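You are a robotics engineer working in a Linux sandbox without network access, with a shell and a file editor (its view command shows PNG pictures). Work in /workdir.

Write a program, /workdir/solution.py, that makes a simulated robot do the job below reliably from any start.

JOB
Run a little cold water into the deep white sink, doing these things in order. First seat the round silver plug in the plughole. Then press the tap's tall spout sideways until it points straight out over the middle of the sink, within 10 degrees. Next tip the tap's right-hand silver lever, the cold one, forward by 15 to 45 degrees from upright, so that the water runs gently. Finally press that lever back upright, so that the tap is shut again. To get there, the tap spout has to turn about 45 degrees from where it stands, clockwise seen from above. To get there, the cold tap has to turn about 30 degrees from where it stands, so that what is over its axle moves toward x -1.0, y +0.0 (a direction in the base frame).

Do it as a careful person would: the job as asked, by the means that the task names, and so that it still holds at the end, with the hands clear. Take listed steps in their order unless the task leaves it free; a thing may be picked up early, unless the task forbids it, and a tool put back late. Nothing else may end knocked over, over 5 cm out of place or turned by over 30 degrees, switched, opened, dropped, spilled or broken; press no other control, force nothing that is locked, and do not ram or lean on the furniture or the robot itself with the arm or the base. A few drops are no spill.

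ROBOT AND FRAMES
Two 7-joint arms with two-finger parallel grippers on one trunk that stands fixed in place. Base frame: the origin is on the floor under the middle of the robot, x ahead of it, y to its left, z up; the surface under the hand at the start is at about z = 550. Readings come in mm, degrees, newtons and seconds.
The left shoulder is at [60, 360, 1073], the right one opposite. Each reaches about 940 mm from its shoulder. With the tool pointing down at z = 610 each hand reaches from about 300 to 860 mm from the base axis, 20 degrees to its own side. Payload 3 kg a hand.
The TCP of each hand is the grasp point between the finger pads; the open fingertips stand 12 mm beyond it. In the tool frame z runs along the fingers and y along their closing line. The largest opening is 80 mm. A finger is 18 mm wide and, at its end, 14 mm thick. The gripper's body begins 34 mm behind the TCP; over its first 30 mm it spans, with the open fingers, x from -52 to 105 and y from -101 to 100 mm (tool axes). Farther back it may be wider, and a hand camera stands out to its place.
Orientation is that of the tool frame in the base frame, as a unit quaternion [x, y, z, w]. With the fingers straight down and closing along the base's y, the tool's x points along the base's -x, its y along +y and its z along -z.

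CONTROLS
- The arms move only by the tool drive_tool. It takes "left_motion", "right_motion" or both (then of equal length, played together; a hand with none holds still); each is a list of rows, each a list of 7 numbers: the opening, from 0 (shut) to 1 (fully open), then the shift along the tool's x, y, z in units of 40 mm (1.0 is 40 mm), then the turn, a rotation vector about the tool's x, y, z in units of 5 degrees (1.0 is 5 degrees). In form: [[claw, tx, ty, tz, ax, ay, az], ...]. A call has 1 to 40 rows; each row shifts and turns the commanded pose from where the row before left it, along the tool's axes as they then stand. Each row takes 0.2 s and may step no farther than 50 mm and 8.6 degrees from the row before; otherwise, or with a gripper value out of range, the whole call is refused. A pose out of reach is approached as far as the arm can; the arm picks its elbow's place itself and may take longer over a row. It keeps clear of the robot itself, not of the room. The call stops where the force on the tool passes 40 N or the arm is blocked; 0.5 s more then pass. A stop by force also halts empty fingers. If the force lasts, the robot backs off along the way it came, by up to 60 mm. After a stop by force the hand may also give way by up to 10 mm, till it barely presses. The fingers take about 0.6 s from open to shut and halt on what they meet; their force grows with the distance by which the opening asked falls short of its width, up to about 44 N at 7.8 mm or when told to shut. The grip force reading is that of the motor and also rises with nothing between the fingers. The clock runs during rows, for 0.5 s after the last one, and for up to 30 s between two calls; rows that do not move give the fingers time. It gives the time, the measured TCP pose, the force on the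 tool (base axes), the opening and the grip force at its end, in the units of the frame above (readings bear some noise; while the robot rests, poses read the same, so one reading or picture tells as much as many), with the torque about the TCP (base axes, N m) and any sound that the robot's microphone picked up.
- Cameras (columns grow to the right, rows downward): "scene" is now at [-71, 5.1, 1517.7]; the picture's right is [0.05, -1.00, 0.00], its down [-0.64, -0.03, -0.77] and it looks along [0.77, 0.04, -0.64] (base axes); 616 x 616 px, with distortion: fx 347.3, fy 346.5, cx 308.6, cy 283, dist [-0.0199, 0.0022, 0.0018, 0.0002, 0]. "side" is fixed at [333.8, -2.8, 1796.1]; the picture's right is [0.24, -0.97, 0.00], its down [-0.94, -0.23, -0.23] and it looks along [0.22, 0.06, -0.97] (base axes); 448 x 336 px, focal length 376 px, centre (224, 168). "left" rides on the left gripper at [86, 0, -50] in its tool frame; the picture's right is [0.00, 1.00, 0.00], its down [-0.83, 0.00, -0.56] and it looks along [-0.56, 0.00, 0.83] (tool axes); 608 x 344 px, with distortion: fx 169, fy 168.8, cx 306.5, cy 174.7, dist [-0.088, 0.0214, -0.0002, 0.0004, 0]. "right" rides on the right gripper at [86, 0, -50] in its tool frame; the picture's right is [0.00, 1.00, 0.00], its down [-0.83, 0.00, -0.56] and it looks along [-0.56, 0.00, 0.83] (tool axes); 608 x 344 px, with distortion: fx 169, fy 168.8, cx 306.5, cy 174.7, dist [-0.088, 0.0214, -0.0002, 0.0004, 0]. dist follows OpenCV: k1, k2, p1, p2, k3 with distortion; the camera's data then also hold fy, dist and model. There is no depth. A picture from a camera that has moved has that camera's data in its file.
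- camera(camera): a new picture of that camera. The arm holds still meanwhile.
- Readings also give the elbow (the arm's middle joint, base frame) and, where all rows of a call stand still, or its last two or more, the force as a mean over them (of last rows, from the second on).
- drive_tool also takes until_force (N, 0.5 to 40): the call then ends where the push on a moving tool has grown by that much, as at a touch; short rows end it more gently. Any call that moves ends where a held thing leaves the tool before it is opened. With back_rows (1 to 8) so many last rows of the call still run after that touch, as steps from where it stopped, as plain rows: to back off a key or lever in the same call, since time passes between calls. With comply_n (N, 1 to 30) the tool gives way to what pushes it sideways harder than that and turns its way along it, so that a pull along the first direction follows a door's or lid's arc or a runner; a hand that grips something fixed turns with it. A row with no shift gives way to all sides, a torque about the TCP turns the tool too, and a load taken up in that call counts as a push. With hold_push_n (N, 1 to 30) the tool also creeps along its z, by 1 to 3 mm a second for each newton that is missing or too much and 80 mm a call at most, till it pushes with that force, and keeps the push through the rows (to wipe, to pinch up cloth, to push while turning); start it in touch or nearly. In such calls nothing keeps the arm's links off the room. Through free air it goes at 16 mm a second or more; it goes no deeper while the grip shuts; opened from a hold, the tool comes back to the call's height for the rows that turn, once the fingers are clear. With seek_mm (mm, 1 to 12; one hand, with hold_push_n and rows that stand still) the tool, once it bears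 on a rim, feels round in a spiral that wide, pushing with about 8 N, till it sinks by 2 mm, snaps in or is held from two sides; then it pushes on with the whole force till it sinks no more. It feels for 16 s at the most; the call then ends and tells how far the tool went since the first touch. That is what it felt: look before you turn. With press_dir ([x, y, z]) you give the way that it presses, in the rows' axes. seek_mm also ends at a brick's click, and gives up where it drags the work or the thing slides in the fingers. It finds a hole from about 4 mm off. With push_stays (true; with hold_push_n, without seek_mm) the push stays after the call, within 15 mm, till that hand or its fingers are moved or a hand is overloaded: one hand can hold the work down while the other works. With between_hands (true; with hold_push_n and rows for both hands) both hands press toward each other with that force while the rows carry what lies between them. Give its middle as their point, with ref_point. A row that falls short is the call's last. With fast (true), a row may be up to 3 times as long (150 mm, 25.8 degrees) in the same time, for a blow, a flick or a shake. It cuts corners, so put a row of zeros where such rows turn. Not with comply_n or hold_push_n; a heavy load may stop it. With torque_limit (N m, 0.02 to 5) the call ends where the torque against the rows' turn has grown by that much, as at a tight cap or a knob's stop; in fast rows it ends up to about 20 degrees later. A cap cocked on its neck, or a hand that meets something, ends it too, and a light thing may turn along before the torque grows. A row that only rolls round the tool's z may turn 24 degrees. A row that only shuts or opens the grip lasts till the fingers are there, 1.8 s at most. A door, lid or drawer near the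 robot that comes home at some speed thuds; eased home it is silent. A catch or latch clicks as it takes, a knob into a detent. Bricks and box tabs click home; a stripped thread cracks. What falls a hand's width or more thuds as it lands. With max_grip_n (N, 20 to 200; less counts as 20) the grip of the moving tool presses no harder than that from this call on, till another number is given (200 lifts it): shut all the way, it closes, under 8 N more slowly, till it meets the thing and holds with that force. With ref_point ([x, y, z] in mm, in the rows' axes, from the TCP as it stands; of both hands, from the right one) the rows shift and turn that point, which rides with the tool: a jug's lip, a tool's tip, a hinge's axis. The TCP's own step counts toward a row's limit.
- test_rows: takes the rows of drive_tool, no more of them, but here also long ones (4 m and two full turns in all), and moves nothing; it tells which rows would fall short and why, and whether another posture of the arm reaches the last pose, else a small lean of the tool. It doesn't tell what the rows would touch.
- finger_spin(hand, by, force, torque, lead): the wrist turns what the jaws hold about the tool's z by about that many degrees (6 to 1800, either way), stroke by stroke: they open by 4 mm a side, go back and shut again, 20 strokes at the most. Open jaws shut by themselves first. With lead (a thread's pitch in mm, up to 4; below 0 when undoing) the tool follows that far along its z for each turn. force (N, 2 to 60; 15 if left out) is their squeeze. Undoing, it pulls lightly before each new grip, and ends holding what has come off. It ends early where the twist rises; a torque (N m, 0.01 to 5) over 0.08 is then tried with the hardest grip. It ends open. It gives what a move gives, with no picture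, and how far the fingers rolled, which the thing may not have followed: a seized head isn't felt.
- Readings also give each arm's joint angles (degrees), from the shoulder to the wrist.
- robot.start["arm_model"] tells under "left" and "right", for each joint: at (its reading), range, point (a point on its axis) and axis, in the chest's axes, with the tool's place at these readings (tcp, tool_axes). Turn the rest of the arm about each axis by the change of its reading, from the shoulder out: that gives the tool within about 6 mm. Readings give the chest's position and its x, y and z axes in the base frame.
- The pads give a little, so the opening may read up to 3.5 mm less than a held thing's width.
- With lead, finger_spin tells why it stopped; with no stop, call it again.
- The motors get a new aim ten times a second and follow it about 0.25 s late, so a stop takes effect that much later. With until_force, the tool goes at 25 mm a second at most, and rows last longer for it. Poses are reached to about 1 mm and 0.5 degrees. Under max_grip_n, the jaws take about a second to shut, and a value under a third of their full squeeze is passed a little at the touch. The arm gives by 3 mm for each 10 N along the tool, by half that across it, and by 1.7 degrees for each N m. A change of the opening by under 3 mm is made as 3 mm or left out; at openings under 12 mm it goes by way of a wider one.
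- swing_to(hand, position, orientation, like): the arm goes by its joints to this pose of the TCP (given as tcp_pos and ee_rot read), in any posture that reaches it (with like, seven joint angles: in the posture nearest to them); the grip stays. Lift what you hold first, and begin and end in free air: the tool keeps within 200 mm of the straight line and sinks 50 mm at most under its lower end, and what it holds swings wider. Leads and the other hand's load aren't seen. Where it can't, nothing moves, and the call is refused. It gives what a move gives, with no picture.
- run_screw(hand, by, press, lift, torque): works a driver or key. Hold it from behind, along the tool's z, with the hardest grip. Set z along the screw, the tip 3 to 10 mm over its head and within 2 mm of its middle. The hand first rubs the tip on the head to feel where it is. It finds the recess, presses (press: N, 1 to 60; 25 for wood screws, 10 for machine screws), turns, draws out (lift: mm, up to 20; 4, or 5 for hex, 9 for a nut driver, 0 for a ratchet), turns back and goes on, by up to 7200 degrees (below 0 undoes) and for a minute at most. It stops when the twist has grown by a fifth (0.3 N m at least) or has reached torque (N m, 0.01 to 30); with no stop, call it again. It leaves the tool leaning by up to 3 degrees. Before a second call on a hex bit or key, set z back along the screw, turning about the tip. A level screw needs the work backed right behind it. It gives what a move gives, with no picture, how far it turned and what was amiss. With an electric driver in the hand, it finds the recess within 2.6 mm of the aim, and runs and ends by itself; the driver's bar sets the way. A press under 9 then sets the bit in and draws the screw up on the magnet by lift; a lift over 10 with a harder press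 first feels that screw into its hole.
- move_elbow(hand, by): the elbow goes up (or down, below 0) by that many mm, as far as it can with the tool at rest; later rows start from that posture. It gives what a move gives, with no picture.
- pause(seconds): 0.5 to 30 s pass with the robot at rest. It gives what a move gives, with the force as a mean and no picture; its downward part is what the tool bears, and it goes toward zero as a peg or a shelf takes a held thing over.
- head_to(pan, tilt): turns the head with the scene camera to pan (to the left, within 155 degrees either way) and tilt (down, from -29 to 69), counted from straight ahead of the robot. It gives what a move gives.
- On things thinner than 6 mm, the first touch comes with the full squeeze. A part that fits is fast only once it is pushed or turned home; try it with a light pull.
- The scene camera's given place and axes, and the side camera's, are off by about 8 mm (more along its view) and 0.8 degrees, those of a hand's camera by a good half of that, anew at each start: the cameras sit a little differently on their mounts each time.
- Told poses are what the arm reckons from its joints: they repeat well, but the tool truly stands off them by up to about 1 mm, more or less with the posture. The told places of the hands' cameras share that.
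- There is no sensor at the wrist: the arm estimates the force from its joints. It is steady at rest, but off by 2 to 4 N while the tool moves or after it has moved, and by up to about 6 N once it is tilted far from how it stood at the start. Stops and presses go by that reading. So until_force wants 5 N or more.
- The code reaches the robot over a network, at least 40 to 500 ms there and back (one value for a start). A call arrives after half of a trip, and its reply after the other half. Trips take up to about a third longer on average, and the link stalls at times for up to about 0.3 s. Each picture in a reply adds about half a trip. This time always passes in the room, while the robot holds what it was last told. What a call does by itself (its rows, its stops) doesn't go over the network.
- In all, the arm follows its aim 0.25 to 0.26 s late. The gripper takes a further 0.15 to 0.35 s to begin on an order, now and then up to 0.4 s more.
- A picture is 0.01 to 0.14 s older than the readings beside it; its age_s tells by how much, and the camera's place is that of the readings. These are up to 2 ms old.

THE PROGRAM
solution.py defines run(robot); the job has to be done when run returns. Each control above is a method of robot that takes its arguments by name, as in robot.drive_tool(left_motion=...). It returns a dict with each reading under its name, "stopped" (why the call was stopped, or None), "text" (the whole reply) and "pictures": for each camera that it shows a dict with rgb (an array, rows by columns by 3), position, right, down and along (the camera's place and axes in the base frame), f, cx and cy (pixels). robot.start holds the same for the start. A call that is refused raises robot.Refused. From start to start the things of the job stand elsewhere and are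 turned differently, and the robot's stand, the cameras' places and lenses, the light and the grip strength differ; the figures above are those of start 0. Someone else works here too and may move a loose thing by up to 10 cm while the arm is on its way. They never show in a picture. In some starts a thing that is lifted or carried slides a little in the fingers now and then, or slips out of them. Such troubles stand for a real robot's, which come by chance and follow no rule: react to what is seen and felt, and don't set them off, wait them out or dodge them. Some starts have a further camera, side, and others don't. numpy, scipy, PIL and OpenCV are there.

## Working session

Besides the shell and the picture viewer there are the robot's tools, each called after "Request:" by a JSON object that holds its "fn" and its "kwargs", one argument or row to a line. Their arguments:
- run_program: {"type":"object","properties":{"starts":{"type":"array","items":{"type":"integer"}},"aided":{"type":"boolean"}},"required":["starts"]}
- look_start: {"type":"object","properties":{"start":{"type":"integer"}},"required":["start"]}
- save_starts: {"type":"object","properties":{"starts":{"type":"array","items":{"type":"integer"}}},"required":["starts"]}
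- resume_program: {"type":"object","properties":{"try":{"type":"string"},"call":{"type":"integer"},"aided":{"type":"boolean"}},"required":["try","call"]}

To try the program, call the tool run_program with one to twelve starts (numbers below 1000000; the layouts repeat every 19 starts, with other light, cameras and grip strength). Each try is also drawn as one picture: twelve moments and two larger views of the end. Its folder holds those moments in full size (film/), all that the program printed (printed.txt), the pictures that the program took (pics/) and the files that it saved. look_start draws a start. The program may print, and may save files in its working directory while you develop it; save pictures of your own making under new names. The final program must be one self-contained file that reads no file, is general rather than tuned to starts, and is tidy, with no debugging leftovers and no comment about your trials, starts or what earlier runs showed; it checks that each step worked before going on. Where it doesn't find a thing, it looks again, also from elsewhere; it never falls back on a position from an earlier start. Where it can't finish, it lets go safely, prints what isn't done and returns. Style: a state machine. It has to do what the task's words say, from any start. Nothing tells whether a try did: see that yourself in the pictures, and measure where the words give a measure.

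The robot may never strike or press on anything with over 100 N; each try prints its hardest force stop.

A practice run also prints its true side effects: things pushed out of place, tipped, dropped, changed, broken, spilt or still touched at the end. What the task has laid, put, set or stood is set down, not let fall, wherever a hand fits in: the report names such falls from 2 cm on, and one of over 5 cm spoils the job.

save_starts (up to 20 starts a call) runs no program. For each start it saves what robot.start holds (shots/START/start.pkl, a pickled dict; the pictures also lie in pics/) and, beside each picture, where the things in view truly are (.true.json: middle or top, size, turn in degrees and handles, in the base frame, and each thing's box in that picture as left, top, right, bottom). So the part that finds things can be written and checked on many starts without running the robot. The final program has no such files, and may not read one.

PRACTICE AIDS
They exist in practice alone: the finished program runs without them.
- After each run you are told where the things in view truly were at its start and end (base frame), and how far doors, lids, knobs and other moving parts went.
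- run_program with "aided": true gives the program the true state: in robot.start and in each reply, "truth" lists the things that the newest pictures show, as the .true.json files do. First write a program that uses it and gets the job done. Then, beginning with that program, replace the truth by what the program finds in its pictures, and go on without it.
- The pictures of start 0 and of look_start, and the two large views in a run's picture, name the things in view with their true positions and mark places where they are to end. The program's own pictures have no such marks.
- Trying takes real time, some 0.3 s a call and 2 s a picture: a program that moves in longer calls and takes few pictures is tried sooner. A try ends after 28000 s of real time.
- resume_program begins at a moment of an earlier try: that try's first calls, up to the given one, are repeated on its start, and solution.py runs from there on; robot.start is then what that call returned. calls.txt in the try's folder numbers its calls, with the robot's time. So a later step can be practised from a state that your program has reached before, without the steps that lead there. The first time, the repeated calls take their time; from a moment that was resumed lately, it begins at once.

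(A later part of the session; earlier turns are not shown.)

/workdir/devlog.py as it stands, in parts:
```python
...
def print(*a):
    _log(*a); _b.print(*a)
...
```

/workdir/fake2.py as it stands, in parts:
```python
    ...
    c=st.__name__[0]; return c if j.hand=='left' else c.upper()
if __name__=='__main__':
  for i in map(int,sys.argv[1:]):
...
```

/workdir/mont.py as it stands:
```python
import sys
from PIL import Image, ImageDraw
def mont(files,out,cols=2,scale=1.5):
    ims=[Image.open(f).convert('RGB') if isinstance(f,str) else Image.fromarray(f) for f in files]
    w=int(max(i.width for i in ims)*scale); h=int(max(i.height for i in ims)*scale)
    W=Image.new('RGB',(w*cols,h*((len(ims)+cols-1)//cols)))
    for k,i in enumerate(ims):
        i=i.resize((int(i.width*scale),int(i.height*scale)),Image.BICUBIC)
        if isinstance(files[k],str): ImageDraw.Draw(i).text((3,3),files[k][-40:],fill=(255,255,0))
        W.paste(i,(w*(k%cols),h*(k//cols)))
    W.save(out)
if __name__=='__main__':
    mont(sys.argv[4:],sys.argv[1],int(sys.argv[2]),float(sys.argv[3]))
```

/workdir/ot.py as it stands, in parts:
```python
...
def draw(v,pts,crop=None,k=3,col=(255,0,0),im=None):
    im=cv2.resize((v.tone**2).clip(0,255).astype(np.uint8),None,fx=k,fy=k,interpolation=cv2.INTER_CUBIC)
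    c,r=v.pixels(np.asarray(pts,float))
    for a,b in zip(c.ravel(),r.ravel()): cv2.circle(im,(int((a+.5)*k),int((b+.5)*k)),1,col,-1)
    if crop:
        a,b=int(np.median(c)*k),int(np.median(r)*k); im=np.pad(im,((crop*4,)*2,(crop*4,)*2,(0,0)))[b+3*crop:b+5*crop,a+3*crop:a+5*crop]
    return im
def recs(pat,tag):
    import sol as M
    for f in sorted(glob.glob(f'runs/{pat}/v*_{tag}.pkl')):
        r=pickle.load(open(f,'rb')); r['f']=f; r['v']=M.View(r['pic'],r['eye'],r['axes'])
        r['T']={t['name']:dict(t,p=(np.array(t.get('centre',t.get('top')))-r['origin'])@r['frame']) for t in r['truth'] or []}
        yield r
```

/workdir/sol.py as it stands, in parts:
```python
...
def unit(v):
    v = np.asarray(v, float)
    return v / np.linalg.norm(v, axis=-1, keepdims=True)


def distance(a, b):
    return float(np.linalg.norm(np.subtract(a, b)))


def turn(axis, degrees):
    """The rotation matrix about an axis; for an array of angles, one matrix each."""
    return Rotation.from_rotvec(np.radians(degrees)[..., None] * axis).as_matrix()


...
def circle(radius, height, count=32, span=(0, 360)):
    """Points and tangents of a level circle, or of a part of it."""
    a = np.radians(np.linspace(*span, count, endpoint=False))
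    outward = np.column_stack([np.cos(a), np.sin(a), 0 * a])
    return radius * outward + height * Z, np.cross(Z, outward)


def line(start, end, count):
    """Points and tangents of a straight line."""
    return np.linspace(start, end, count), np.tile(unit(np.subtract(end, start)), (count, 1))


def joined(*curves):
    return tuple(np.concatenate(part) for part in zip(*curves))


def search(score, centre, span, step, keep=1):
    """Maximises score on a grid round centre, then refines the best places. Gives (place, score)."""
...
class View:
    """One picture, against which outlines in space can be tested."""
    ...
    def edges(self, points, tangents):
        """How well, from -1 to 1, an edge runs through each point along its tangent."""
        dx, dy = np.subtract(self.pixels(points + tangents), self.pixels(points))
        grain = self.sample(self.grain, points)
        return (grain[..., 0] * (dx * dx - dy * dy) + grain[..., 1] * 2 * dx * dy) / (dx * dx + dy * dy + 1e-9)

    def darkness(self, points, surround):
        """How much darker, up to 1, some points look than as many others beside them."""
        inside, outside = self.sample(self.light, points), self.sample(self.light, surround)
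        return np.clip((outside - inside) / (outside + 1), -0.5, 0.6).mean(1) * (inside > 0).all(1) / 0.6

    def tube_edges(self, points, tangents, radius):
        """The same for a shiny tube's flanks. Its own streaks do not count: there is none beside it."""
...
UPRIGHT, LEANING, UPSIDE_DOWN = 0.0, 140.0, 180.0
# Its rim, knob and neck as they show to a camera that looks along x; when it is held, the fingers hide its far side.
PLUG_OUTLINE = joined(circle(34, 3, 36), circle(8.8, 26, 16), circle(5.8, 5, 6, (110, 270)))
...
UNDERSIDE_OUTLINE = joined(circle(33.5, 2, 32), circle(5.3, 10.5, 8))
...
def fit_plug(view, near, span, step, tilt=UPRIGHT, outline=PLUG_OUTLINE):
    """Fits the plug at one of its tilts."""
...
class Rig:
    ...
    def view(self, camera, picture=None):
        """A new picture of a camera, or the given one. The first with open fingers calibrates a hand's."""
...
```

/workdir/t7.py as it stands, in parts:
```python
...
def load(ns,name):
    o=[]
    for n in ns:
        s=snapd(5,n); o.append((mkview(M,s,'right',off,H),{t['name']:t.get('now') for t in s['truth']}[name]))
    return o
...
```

```bash
cd /workdir && cat > lg.sh <<'E'
awk -v k=$2 '/DROPPED/{n++} n==k' runs/$1/dev.txt | grep -v 'fit_plug\|fit_drain\|STATE find\|The plug l\|330.0, 1250\|300.0, 1100' | sed 's/, (.deep sink.*//; s/ q \[[^]]*\]//; s/ t [0-9.]* F/ F/; s/STOP stopped in//; s/the force on the tool//' | cut -c1-170
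E
sh lg.sh 016_start40 1 | head -50; sh lg.sh 016_start44 2 | head -30
```

```text
DROPPED ([-61.0, 195.0, 567.0], 140, 90)
   l to [-60.7, -0.7, 938.0] at [-60.8, -0.8, 937.4] gap 58.9 F [-0.6, -0.4, -0.1] op 79.9   
   l to [140.0, 170.0, 1020.0] at [139.2, 171.0, 1018.8] gap 58.7 F [0.6, -2.6, 1.3] op 79.9   
    TRUTH 7 [('plug', [-60.6, 195.0, 567.0], 140)
    find_resting_plug (0.42, [-61.2, 183.0, 577.0], 140.0, -283)
STATE approach_plug left
   r to [-41.0, 147.0, 636.0] at [-38.7, 147.3, 636.7] gap 23.2 F [0.4, -1.2, -1.3] op 79.9   
    TRUTH 8 [('plug', [-60.6, 195.0, 567.0], 140)
    find_resting_plug (0.62, [-62.6, 185.2, 577.0], 140.0, 86)
STATE drag_plug right
   r to [-42.4, 149.2, 617.0] at [-42.2, 148.3, 617.1] gap 20.2 F [-0.2, -0.7, -1.7] op 79.9   
   r to [-42.4, 149.2, 569.0] at [-42.0, 149.1, 597.6] gap 16.6 F [0.6, 0.5, -0.2] op 79.9 {'until_force': 7}  row 17 (right hand):  changed by as much as was asked; the 
   r to [-22.3, 0.4, 597.6] at [-34.9, 97.0, 562.3] gap 37.0 F [-0.9, 1.3, -1.3] op 79.9 {'hold_push_n': 8, 'press_dir': [0.003263158105208858, -0.0030572112395002107, 0.
   r to [-34.9, 97.0, 628.0] at [-35.0, 96.7, 627.4] gap 43.7 F [-0.9, 0.7, -1.9] op 79.9   
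   l to [-80.0, 0.0, 930.0] at [-80.5, -0.6, 929.7] gap 40.4 F [-1.3, -0.3, -0.3] op 79.9   
    TRUTH 9 [('plug', [-60.6, 195.0, 567.0], 140)
    find_resting_plug (0.56, [-60.7, 189.9, 577.0], 180.0, 2)
STATE approach_plug left
   l to [-60.7, 187.2, 632.9] at [-60.5, 188.0, 633.5] gap 22.9 F [-0.2, -4.3, -3.4] op 79.9   
    TRUTH 10 [('plug', [-60.6, 195.0, 567.0], 140)
    find_resting_plug (0.59, [-62.4, 184.5, 577.0], 140.0, 85)
STATE approach_plug left
   r to [-42.2, 148.5, 636.0] at [-42.2, 149.3, 637.2] gap 21.7 F [-1.2, -1.8, -2.1] op 79.9   
    TRUTH 11 [('plug', [-60.6, 195.0, 567.0], 140)
    find_resting_plug (0.63, [-59.8, 184.9, 577.0], 140.0, 100)
STATE drag_plug right
   r to [-39.6, 148.9, 617.0] at [-39.3, 148.0, 616.4] gap inf F [-0.5, -1.4, -1.2] op 79.9   
   r to [-39.6, 148.9, 569.0] at [-40.4, 149.5, 596.7] gap 17.0 F [0.4, -0.4, 1.5] op 79.9 {'until_force': 7}  row 17 (right hand):  changed by as much as was asked; the 
   r to [-23.2, 0.5, 596.7] at [-19.3, 1.1, 562.1] gap 37.0 F [3.1, 4.4, 11.1] op 79.9 {'hold_push_n': 8, 'press_dir': [0.005830489619067342, -0.004245812962134832, 0.999
   r to [-19.3, 1.1, 628.0] at [-21.8, -2.0, 623.1] gap inf F [-1.7, -1.2, -0.9] op 79.9   
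   r to [-19.3, 1.1, 628.0] at [-19.6, 0.5, 627.9] gap inf F [-0.2, -1.0, -0.7] op 79.9   
   l to [-70.0, 170.0, 960.0] at [-71.0, 170.0, 960.2] gap 31.5 F [0.0, -0.8, 1.8] op 79.9   
    TRUTH 12 [('plug', [-60.6, 195.0, 567.0], 140)
    find_resting_plug (0.47, [-62.0, 182.8, 577.0], 140.0, 78)
STATE approach_plug left
   r to [-41.8, 146.8, 636.0] at [-41.3, 145.4, 635.4] gap 23.4 F [0.1, 0.5, -0.8] op 79.9   
    TRUTH 13 [('plug', [-60.6, 195.0, 567.0], 140)
    find_resting_plug (0.62, [-59.5, 184.0, 577.0], 140.0, 104)
STATE drag_plug right
   r to [-39.3, 148.0, 617.0] at [-38.8, 149.0, 617.0] gap 21.4 F [-0.3, 0.2, -2.7] op 79.9   
   r to [-39.3, 148.0, 569.0] at [-38.8, 149.1, 596.8] gap 17.8 F [-0.2, -1.4, 0.1] op 79.9 {'until_force': 7}  row 17 (right hand):  changed by as much as was asked; the
   r to [-21.9, 0.1, 596.8] at [-19.5, 2.1, 562.0] gap 38.9 F [2.5, 2.5, 13.3] op 79.2 {'hold_push_n': 8, 'press_dir': [0.00020594583624506746, -0.006320337751171443, 0.9
   r to [-19.5, 2.1, 628.0] at [-21.3, -2.3, 622.1] gap 40.6 F [0.3, -0.9, -1.5] op 79.9   
   r to [-19.5, 2.1, 628.0] at [-19.9, 2.4, 628.5] gap 40.5 F [1.0, -1.1, -0.8] op 79.9   
   l to [-40.0, 60.0, 800.0] at [-41.0, 59.7, 800.4] gap 40.9 F [-0.1, -0.6, 0.8] op 79.9   
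    TRUTH 14 [('plug', [-60.6, 195.0, 567.0], 140)
    find_resting_plug (0.63, [-60.3, 186.0, 577.0], 140.0, 89)
STATE approach_plug left
   r to [-40.1, 150.0, 636.0] at [-39.7, 148.3, 634.9] gap 20.2 F [0.8, -1.7, -0.5] op 79.9   
    TRUTH 15 [('plug', [-60.6, 195.0, 567.0], 140)
DROPPED ([-36.0, 205.0, 567.0], 139, 89)
   l to [-59.9, -0.9, 938.0] at [-59.7, -0.9, 938.6] gap 42.5 F [0.5, 0.3, -1.1] op 80.1   
   l to [-70.0, 170.0, 960.0] at [-70.5, 169.5, 960.3] gap 22.5 F [0.4, -0.3, -1.8] op 80.1   
    TRUTH 14 [('plug', [-35.6, 205.2, 567.0], 139)
    find_resting_plug (0.56, [-31.8, 196.3, 577.0], 140.0, 104)
STATE approach_plug left
   r to [24.5, 188.2, 636.0] at [24.2, 191.2, 638.7] gap 21.1 F [1.3, -0.6, 0.9] op 80.1   
   r to [24.5, 188.2, 636.0] at [24.3, 188.2, 636.0] gap inf F [1.6, 0.0, 1.6] op 80.1   
    TRUTH 15 [('plug', [-35.6, 205.2, 567.0], 139)
    find_resting_plug (0.68, [-37.1, 194.4, 577.0], 140.0, 76)
STATE approach_plug right
   r to [19.2, 186.3, 636.0] at [20.0, 186.5, 636.1] gap inf F [2.2, 0.3, 1.7] op 80.1   
    TRUTH 16 [('plug', [-35.6, 205.2, 567.0], 139)
    find_resting_plug (0.67, [-30.2, 196.1, 577.0], 140.0, 144)
STATE approach_plug right
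   r to [26.1, 188.0, 636.0] at [25.2, 187.5, 636.0] gap inf F [0.9, -1.0, 2.1] op 80.1   
    TRUTH 17 [('plug', [-35.6, 205.2, 567.0], 139)
    find_resting_plug (0.69, [-37.2, 194.4, 577.0], 140.0, 76)
STATE approach_plug right
   r to [19.1, 186.3, 636.0] at [20.3, 186.4, 636.1] gap inf F [1.2, 0.3, 0.8] op 80.1   
    TRUTH 18 [('plug', [-35.6, 205.2, 567.0], 139)
    find_resting_plug (0.68, [-30.2, 196.0, 577.0], 140.0, 144)
STATE approach_plug right
   r to [26.1, 187.9, 636.0] at [24.7, 188.0, 636.2] gap inf F [0.6, -0.5, 0.2] op 80.1   
    TRUTH 19 [('plug', [-35.6, 205.2, 567.0], 139)
    find_resting_plug (0.68, [-37.2, 194.2, 577.0], 140.0, 77)
STATE approach_plug right
   r to [19.1, 186.1, 636.0] at [20.4, 186.0, 635.7] gap inf F [1.6, 0.1, 1.6] op 80.1   
    TRUTH 20 [('plug', [-35.6, 205.2, 567.0], 139)
    find_resting_plug (0.68, [-37.3, 194.4, 577.0], 140.0, 78)
```

```bash
cd /workdir && cat > tv3.py <<'E'
from ot import *
from sol import *
ims=[]
for pat,ks in(('016_start44',('v15','v16')),('015_start42',('v49','v51','v54')),('016_start40',('v08',))):
  for r in recs(pat,'approach_plug'):
    if not any(k in r['f'] for k in ks): continue
    v=r['v']; t=r['T']['plug']; p=t['p']
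    u=unit(np.array(t['handles'][0])-t['centre'])@r['frame']; az=np.degrees(np.arctan2(u[1],u[0]))
    f=fit_plug(v, np.append(p[:2],577), [24,24,0], 1.5, LEANING); print(r['f'],f,az,p,v.eye.round())
    S=turn(Y,-f.tilt)@turn(Z,-f.heading)
    ims.append(draw(v,UNDERSIDE_OUTLINE[0]@S+f.foot,k=5,crop=280))
cv2.imwrite('my/fp2.png',np.vstack([np.hstack(ims[i:i+3]) for i in range(0,6,3)])[...,::-1])
E
python tv3.py
```

```text
runs/016_start44/v15_approach_plug.pkl Plug(score=0.6771659255027771, foot=array([-37.03619108, 194.39020906, 577.        ]), tilt=140.0, heading=np.float64(75.90413164657267)) 89.25000000000001 [-35.62994108 205.17145906 567.        ] [  8. 105. 685.]
runs/016_start44/v16_approach_plug.pkl Plug(score=0.6717702746391296, foot=array([-30.28619108, 196.17145906, 577.        ]), tilt=140.0, heading=np.float64(143.89286409129437)) 89.25000000000001 [-35.62994108 205.17145906 567.        ] [  3. 103. 685.]
runs/015_start42/v49_approach_plug.pkl Plug(score=0.3536185622215271, foot=array([ 21.54249216, 216.6104809 , 577.        ]), tilt=140.0, heading=np.float64(-76.22060233438089)) -89.8125 [ 14.32374216 206.6729809  567.        ] [ 40. 121. 641.]
runs/015_start42/v51_approach_plug.pkl Plug(score=0.43079352378845215, foot=array([  3.63624216, 205.1729809 , 577.        ]), tilt=140.0, heading=np.float64(-83.93088089712323)) -89.8125 [ 14.32374216 206.6729809  567.        ] [  3. 101. 661.]
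runs/015_start42/v54_approach_plug.pkl Plug(score=0.3749115467071533, foot=array([ -1.14649342, 223.61697233, 577.        ]), tilt=140.0, heading=np.float64(-70.98885493115357)) -80.35017779197439 [ 16.29100658 216.67947233 567.        ] [ 10. 117. 642.]
runs/016_start40/v08_approach_plug.pkl Plug(score=0.6239643096923828, foot=array([-62.53098307, 185.17696481, 577.        ]), tilt=140.0, heading=np.float64(87.33229423364155)) 89.6875 [-60.56223307 195.02071481 567.        ] [-100.   97.  683.]
```

View /workdir/my/fp2.png

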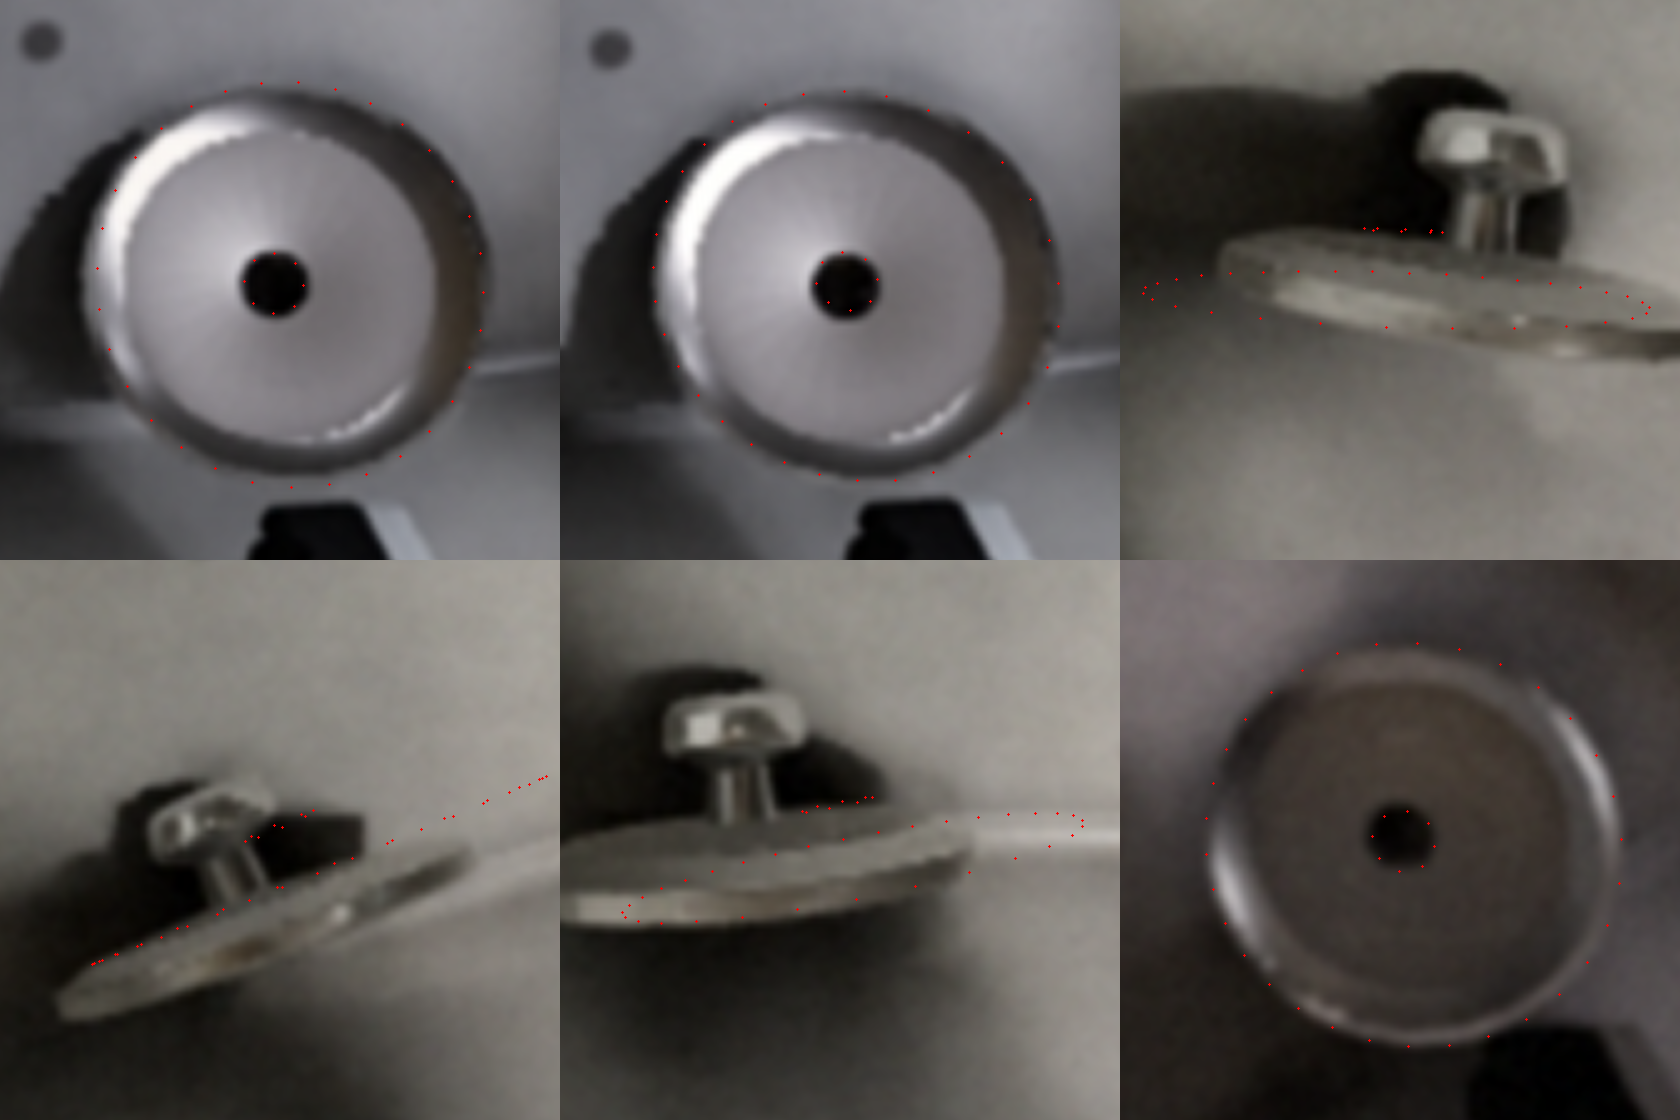

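```bash
cd /workdir && cat > tcal.py <<'E'
from ot import *
from sol import *
R=[]
for pat in('013_*','015_*','016_*'):
  for tag in('run','approach_plug','find_plug'):
    for r in recs(pat,tag):
        t=r['T'].get('plug')
        if not t or t['tilt']<100 or t['p'][2]>600: continue
        u=unit(np.array(t['handles'][0])-t['centre'])@r['frame']; az=np.degrees(np.arctan2(u[1],u[0]))
        S=turn(Y,-float(t['tilt']))@turn(Z,-az); foot=t['p']-13.5*S[2]
        R.append(dict(f=r['f'],pic=r['pic'],eye=r['eye'],axes=r['axes'],S=S,foot=foot,az=az,tilt=t['tilt'],tag=tag,facing=float(S[2]@unit(foot-r['eye'])),d=distance(foot,r['eye'])))
pickle.dump(R,open('my/toppled.pkl','wb'))
print(len(R),sum(r['d']<220 for r in R))
near=[r for r in R if r['d']<220]
near.sort(key=lambda r:r['facing'])
ims=[]
for r in near[::max(1,len(near)//12)][:12]:
    v=View(r['pic'],r['eye'],r['axes']); print(r['f'],round(r['facing'],2),r['foot'].round(),r['tilt'])
    pts=np.vstack([circle(34,3,40)[0],circle(9,24,14)[0],[[0,0,0],[0,0,10.5]]])@r['S']+r['foot']
    ims.append(draw(v,pts,k=4,crop=220))
cv2.imwrite('my/fp2.png',np.vstack([np.hstack(ims[i:i+4]) for i in range(0,12,4)])[...,::-1])
E
python tcal.py
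```

```text
93 42
runs/015_start42/v54_approach_plug.pkl -0.17 [ 15. 225. 577.] 139
runs/015_start42/v51_approach_plug.pkl -0.08 [ 14. 216. 577.] 139
runs/016_start45/v37_approach_plug.pkl 0.04 [-103.  176.  577.] 140
runs/013_start31/v15_run.pkl 0.27 [152. 109. 577.] 139
runs/016_start45/v41_approach_plug.pkl 0.57 [ -31. -121.  576.] 180
runs/016_start40/v10_approach_plug.pkl 0.63 [-61. 186. 577.] 140
runs/015_start42/v19_approach_plug.pkl 0.75 [109. 148. 576.] 180
runs/016_start42/v15_approach_plug.pkl 0.82 [-27. 129. 577.] 138
runs/015_start40/v15_approach_plug.pkl 0.85 [-23. 210. 577.] 140
runs/015_start40/v16_approach_plug.pkl 0.86 [-23. 210. 577.] 140
runs/016_start44/v19_approach_plug.pkl 0.95 [-36. 196. 577.] 139
runs/016_start40/v13_approach_plug.pkl 0.96 [-61. 186. 577.] 140
```

View /workdir/my/fp2.png

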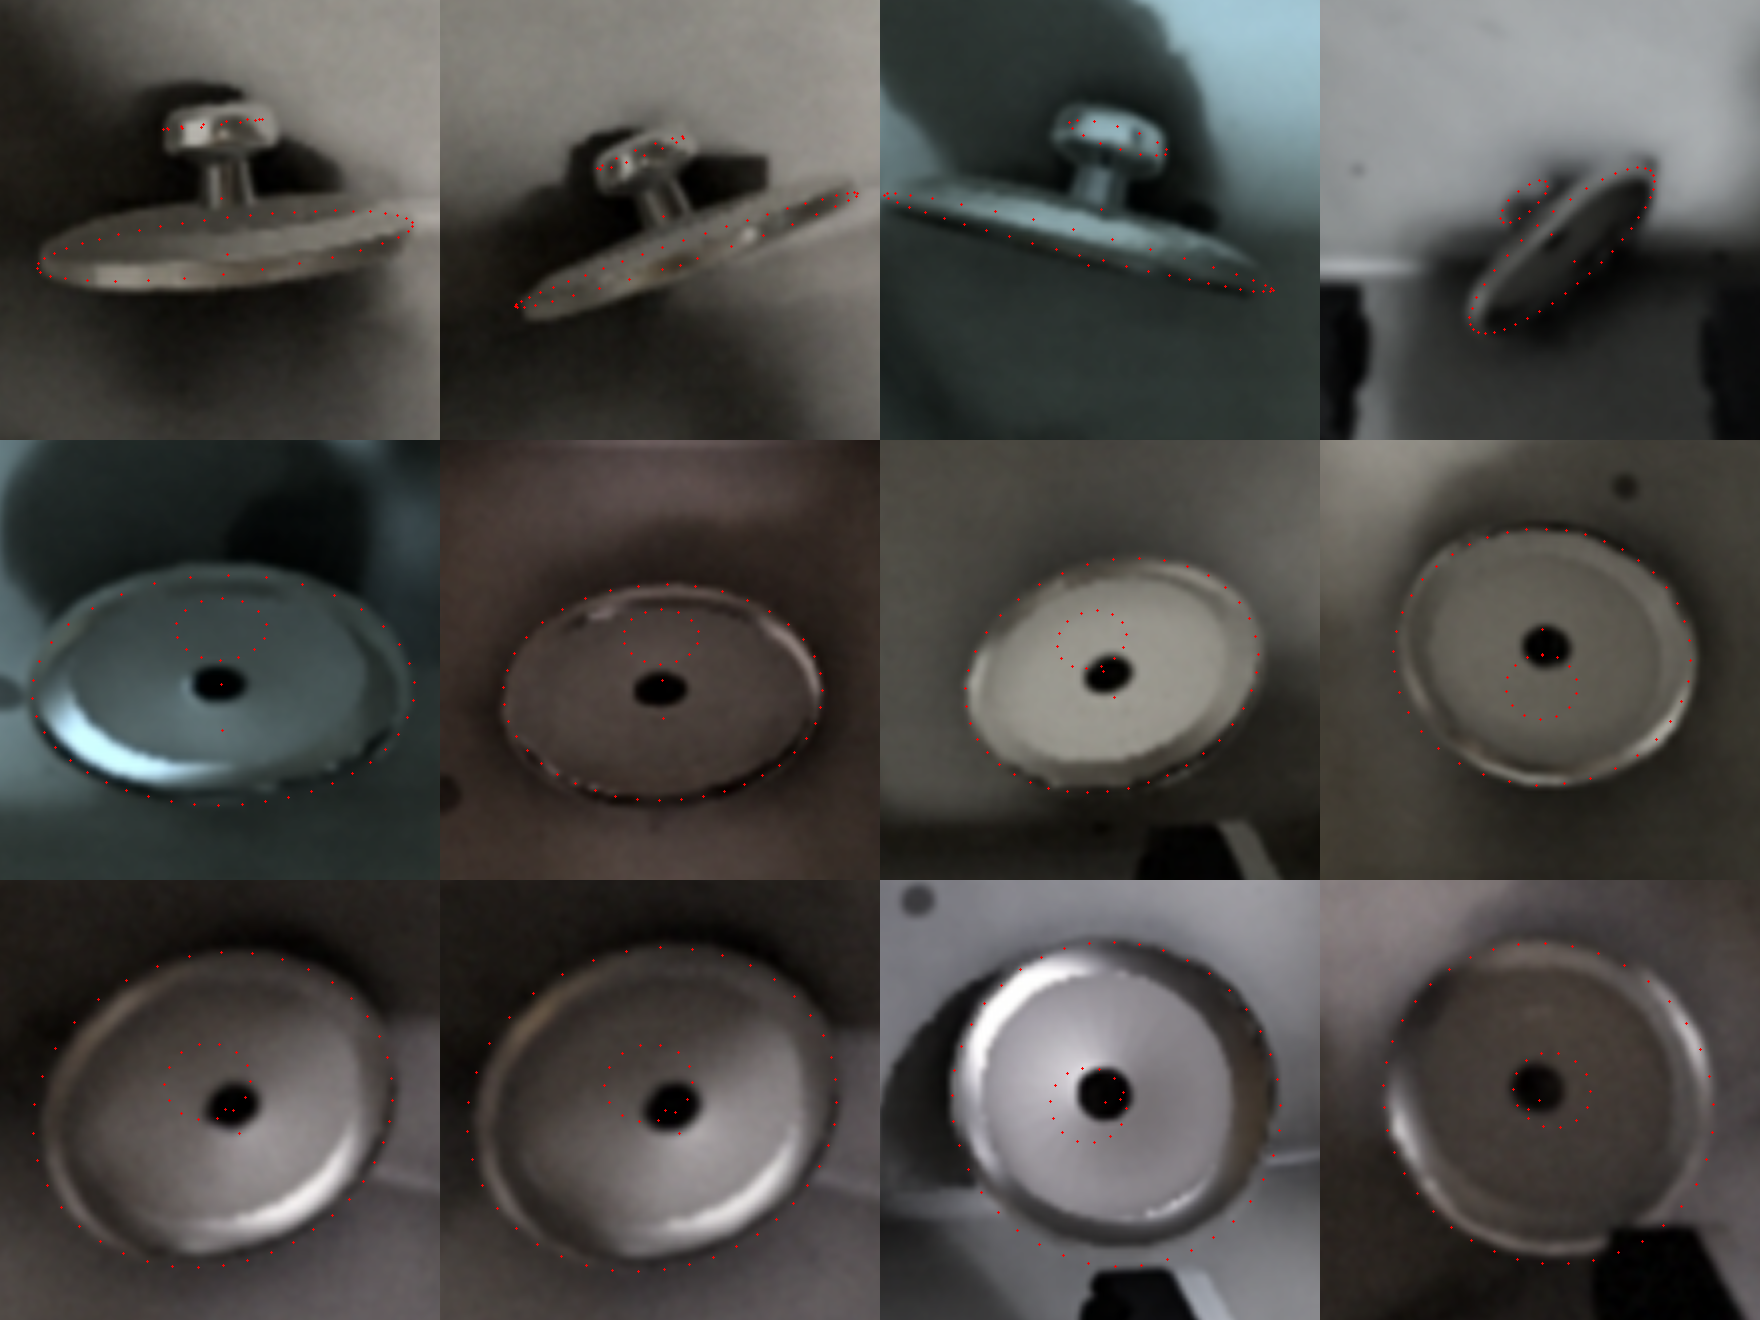

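```bash
cd /workdir && cat > tcal2.py <<'E'
from ot import *
from sol import *
R=pickle.load(open('my/toppled.pkl','rb'))
seen=set(); near=[]
for r in R:
    key=(r['f'][:16],tuple((r['eye']/25).round()),tuple((r['foot']/15).round()))
    if key not in seen: seen.add(key); near.append(r); r['v']=View(r['pic'],r['eye'],r['axes'])
R=near
def fit(view,near,tilt,rim=(33.5,2),dot=(5.3,10.5),inner=None,stem=0,w=(.72,.18),step=2):
    RIM=circle(*rim,32); D=circle(*dot,8); O=joined(RIM,D,*([circle(*inner,12)] if inner else []))
    Dp,Ds=circle(1.5,dot[1],6)[0],circle(12,dot[1],6)[0]
    ST=joined(line(12*Z,18*Z,4),line(21*Z,25*Z,3)); SR=np.array([[4.8]]*4+[[10.]]*3)
    def score(places):
        spin, feet = turn(Y, -tilt) @ turn(Z, -places[:, 3]), places[:, None, :3]
        e=view.edges(O[0] @ spin + feet, O[1] @ spin)
        val=w[0]*e.mean(1)+w[1]*view.darkness(Dp @ spin + feet, Ds @ spin + feet)
        if stem:
            side=(spin[:,2]*unit(places[:,:3]-view.eye)).sum(1)<.35
            val=np.where(side,(1-stem)*e[:,:32].mean(1)+stem*view.tube_edges(ST[0]@spin+feet,ST[1]@spin,SR).mean(1),val)
        return val
    return search(score,[*near,0],[18,18,0,168*(tilt==LEANING)],[step,step,step,24],keep=5)
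def ev(name,**k):
    out=[]
    for r in R:
        tilt=LEANING if r['tilt']<160 else UPSIDE_DOWN
        fs={t:fit(r['v'],np.append(r['foot'][:2]+[3.3,-2.7],577),t,**k) for t in(LEANING,UPSIDE_DOWN)}
        p,s=fs[tilt]; ok=max(fs,key=lambda t:fs[t][1])==tilt
        out.append((r['d']<220,r['facing'],s,distance(p[:2],r['foot'][:2]),abs((p[3]-r['az']+180)%360-180)*(tilt==LEANING),ok))
    o=np.array(out,float); txt=name
    for nm,m in(('near side',(o[:,0]>0)&(o[:,1]<.35)),('near face',(o[:,0]>0)&(o[:,1]>=.35)),('far side',(o[:,0]==0)&(o[:,1]<.35)),('far face',(o[:,0]==0)&(o[:,1]>=.35))):
        a=o[m]; txt+=f'\n   {nm} n{len(a)} score min {a[:,2].min():.2f} med {np.median(a[:,2]):.2f} pos med {np.median(a[:,3]):.1f} max {a[:,3].max():.1f} head med {np.median(a[:,4]):.0f} max {a[:,4].max():.0f} >25:{(a[:,4]>25).sum()} class {int(a[:,5].sum())}'
    print(txt,flush=True)
if __name__=='__main__':
    ev('old')
    ev('r33 dot8 stem.3',rim=(33,2),dot=(4.8,8),stem=.3)
    ev('r32.5 dot9 inner stem.5',rim=(32.5,2),dot=(4.8,9),inner=(26.5,6),stem=.5)
    ev('r33.5,1.5 dot9 inner7 stem.4',rim=(33.2,1.),dot=(4.8,8),inner=(26.5,7),stem=.4)
E
time python tcal2.py
```

```text
old
   near side n10 score min 0.32 med 0.41 pos med 10.4 max 16.8 head med 6 max 14 >25:0 class 10
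   near face n20 score min 0.55 med 0.63 pos med 1.6 max 3.6 head med 2 max 16 >25:0 class 20
   far side n5 score min 0.00 med 0.38 pos med 4.8 max 30.6 head med 10 max 148 >25:2 class 5
   far face n43 score min 0.00 med 0.51 pos med 3.5 max 30.6 head med 12 max 139 >25:10 class 41
r33 dot8 stem.3
   near side n10 score min 0.34 med 0.39 pos med 2.2 max 16.1 head med 6 max 23 >25:0 class 10
   near face n20 score min 0.56 med 0.64 pos med 2.1 max 4.6 head med 2 max 23 >25:0 class 20
   far side n5 score min 0.00 med 0.33 pos med 3.4 max 30.6 head med 10 max 142 >25:2 class 5
   far face n43 score min 0.00 med 0.51 pos med 3.6 max 30.6 head med 13 max 153 >25:12 class 39
r32.5 dot9 inner stem.5
   near side n10 score min 0.29 med 0.41 pos med 1.9 max 11.1 head med 3 max 27 >25:1 class 10
   near face n20 score min 0.50 med 0.56 pos med 2.2 max 4.6 head med 1 max 15 >25:0 class 20
   far side n5 score min 0.00 med 0.35 pos med 4.7 max 30.6 head med 10 max 84 >25:2 class 5
   far face n43 score min 0.00 med 0.47 pos med 3.3 max 30.6 head med 11 max 96 >25:10 class 40
r33.5,1.5 dot9 inner7 stem.4
   near side n10 score min 0.30 med 0.35 pos med 1.4 max 9.8 head med 4 max 24 >25:0 class 10
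   near face n20 score min 0.54 med 0.59 pos med 2.2 max 4.7 head med 1 max 16 >25:0 class 20
   far side n5 score min 0.00 med 0.35 pos med 3.7 max 30.6 head med 10 max 84 >25:2 class 5
   far face n43 score min 0.00 med 0.48 pos med 3.5 max 30.6 head med 12 max 135 >25:9 class 41
real	0m28.673s
user	0m28.634s
sys	0m0.362s
```

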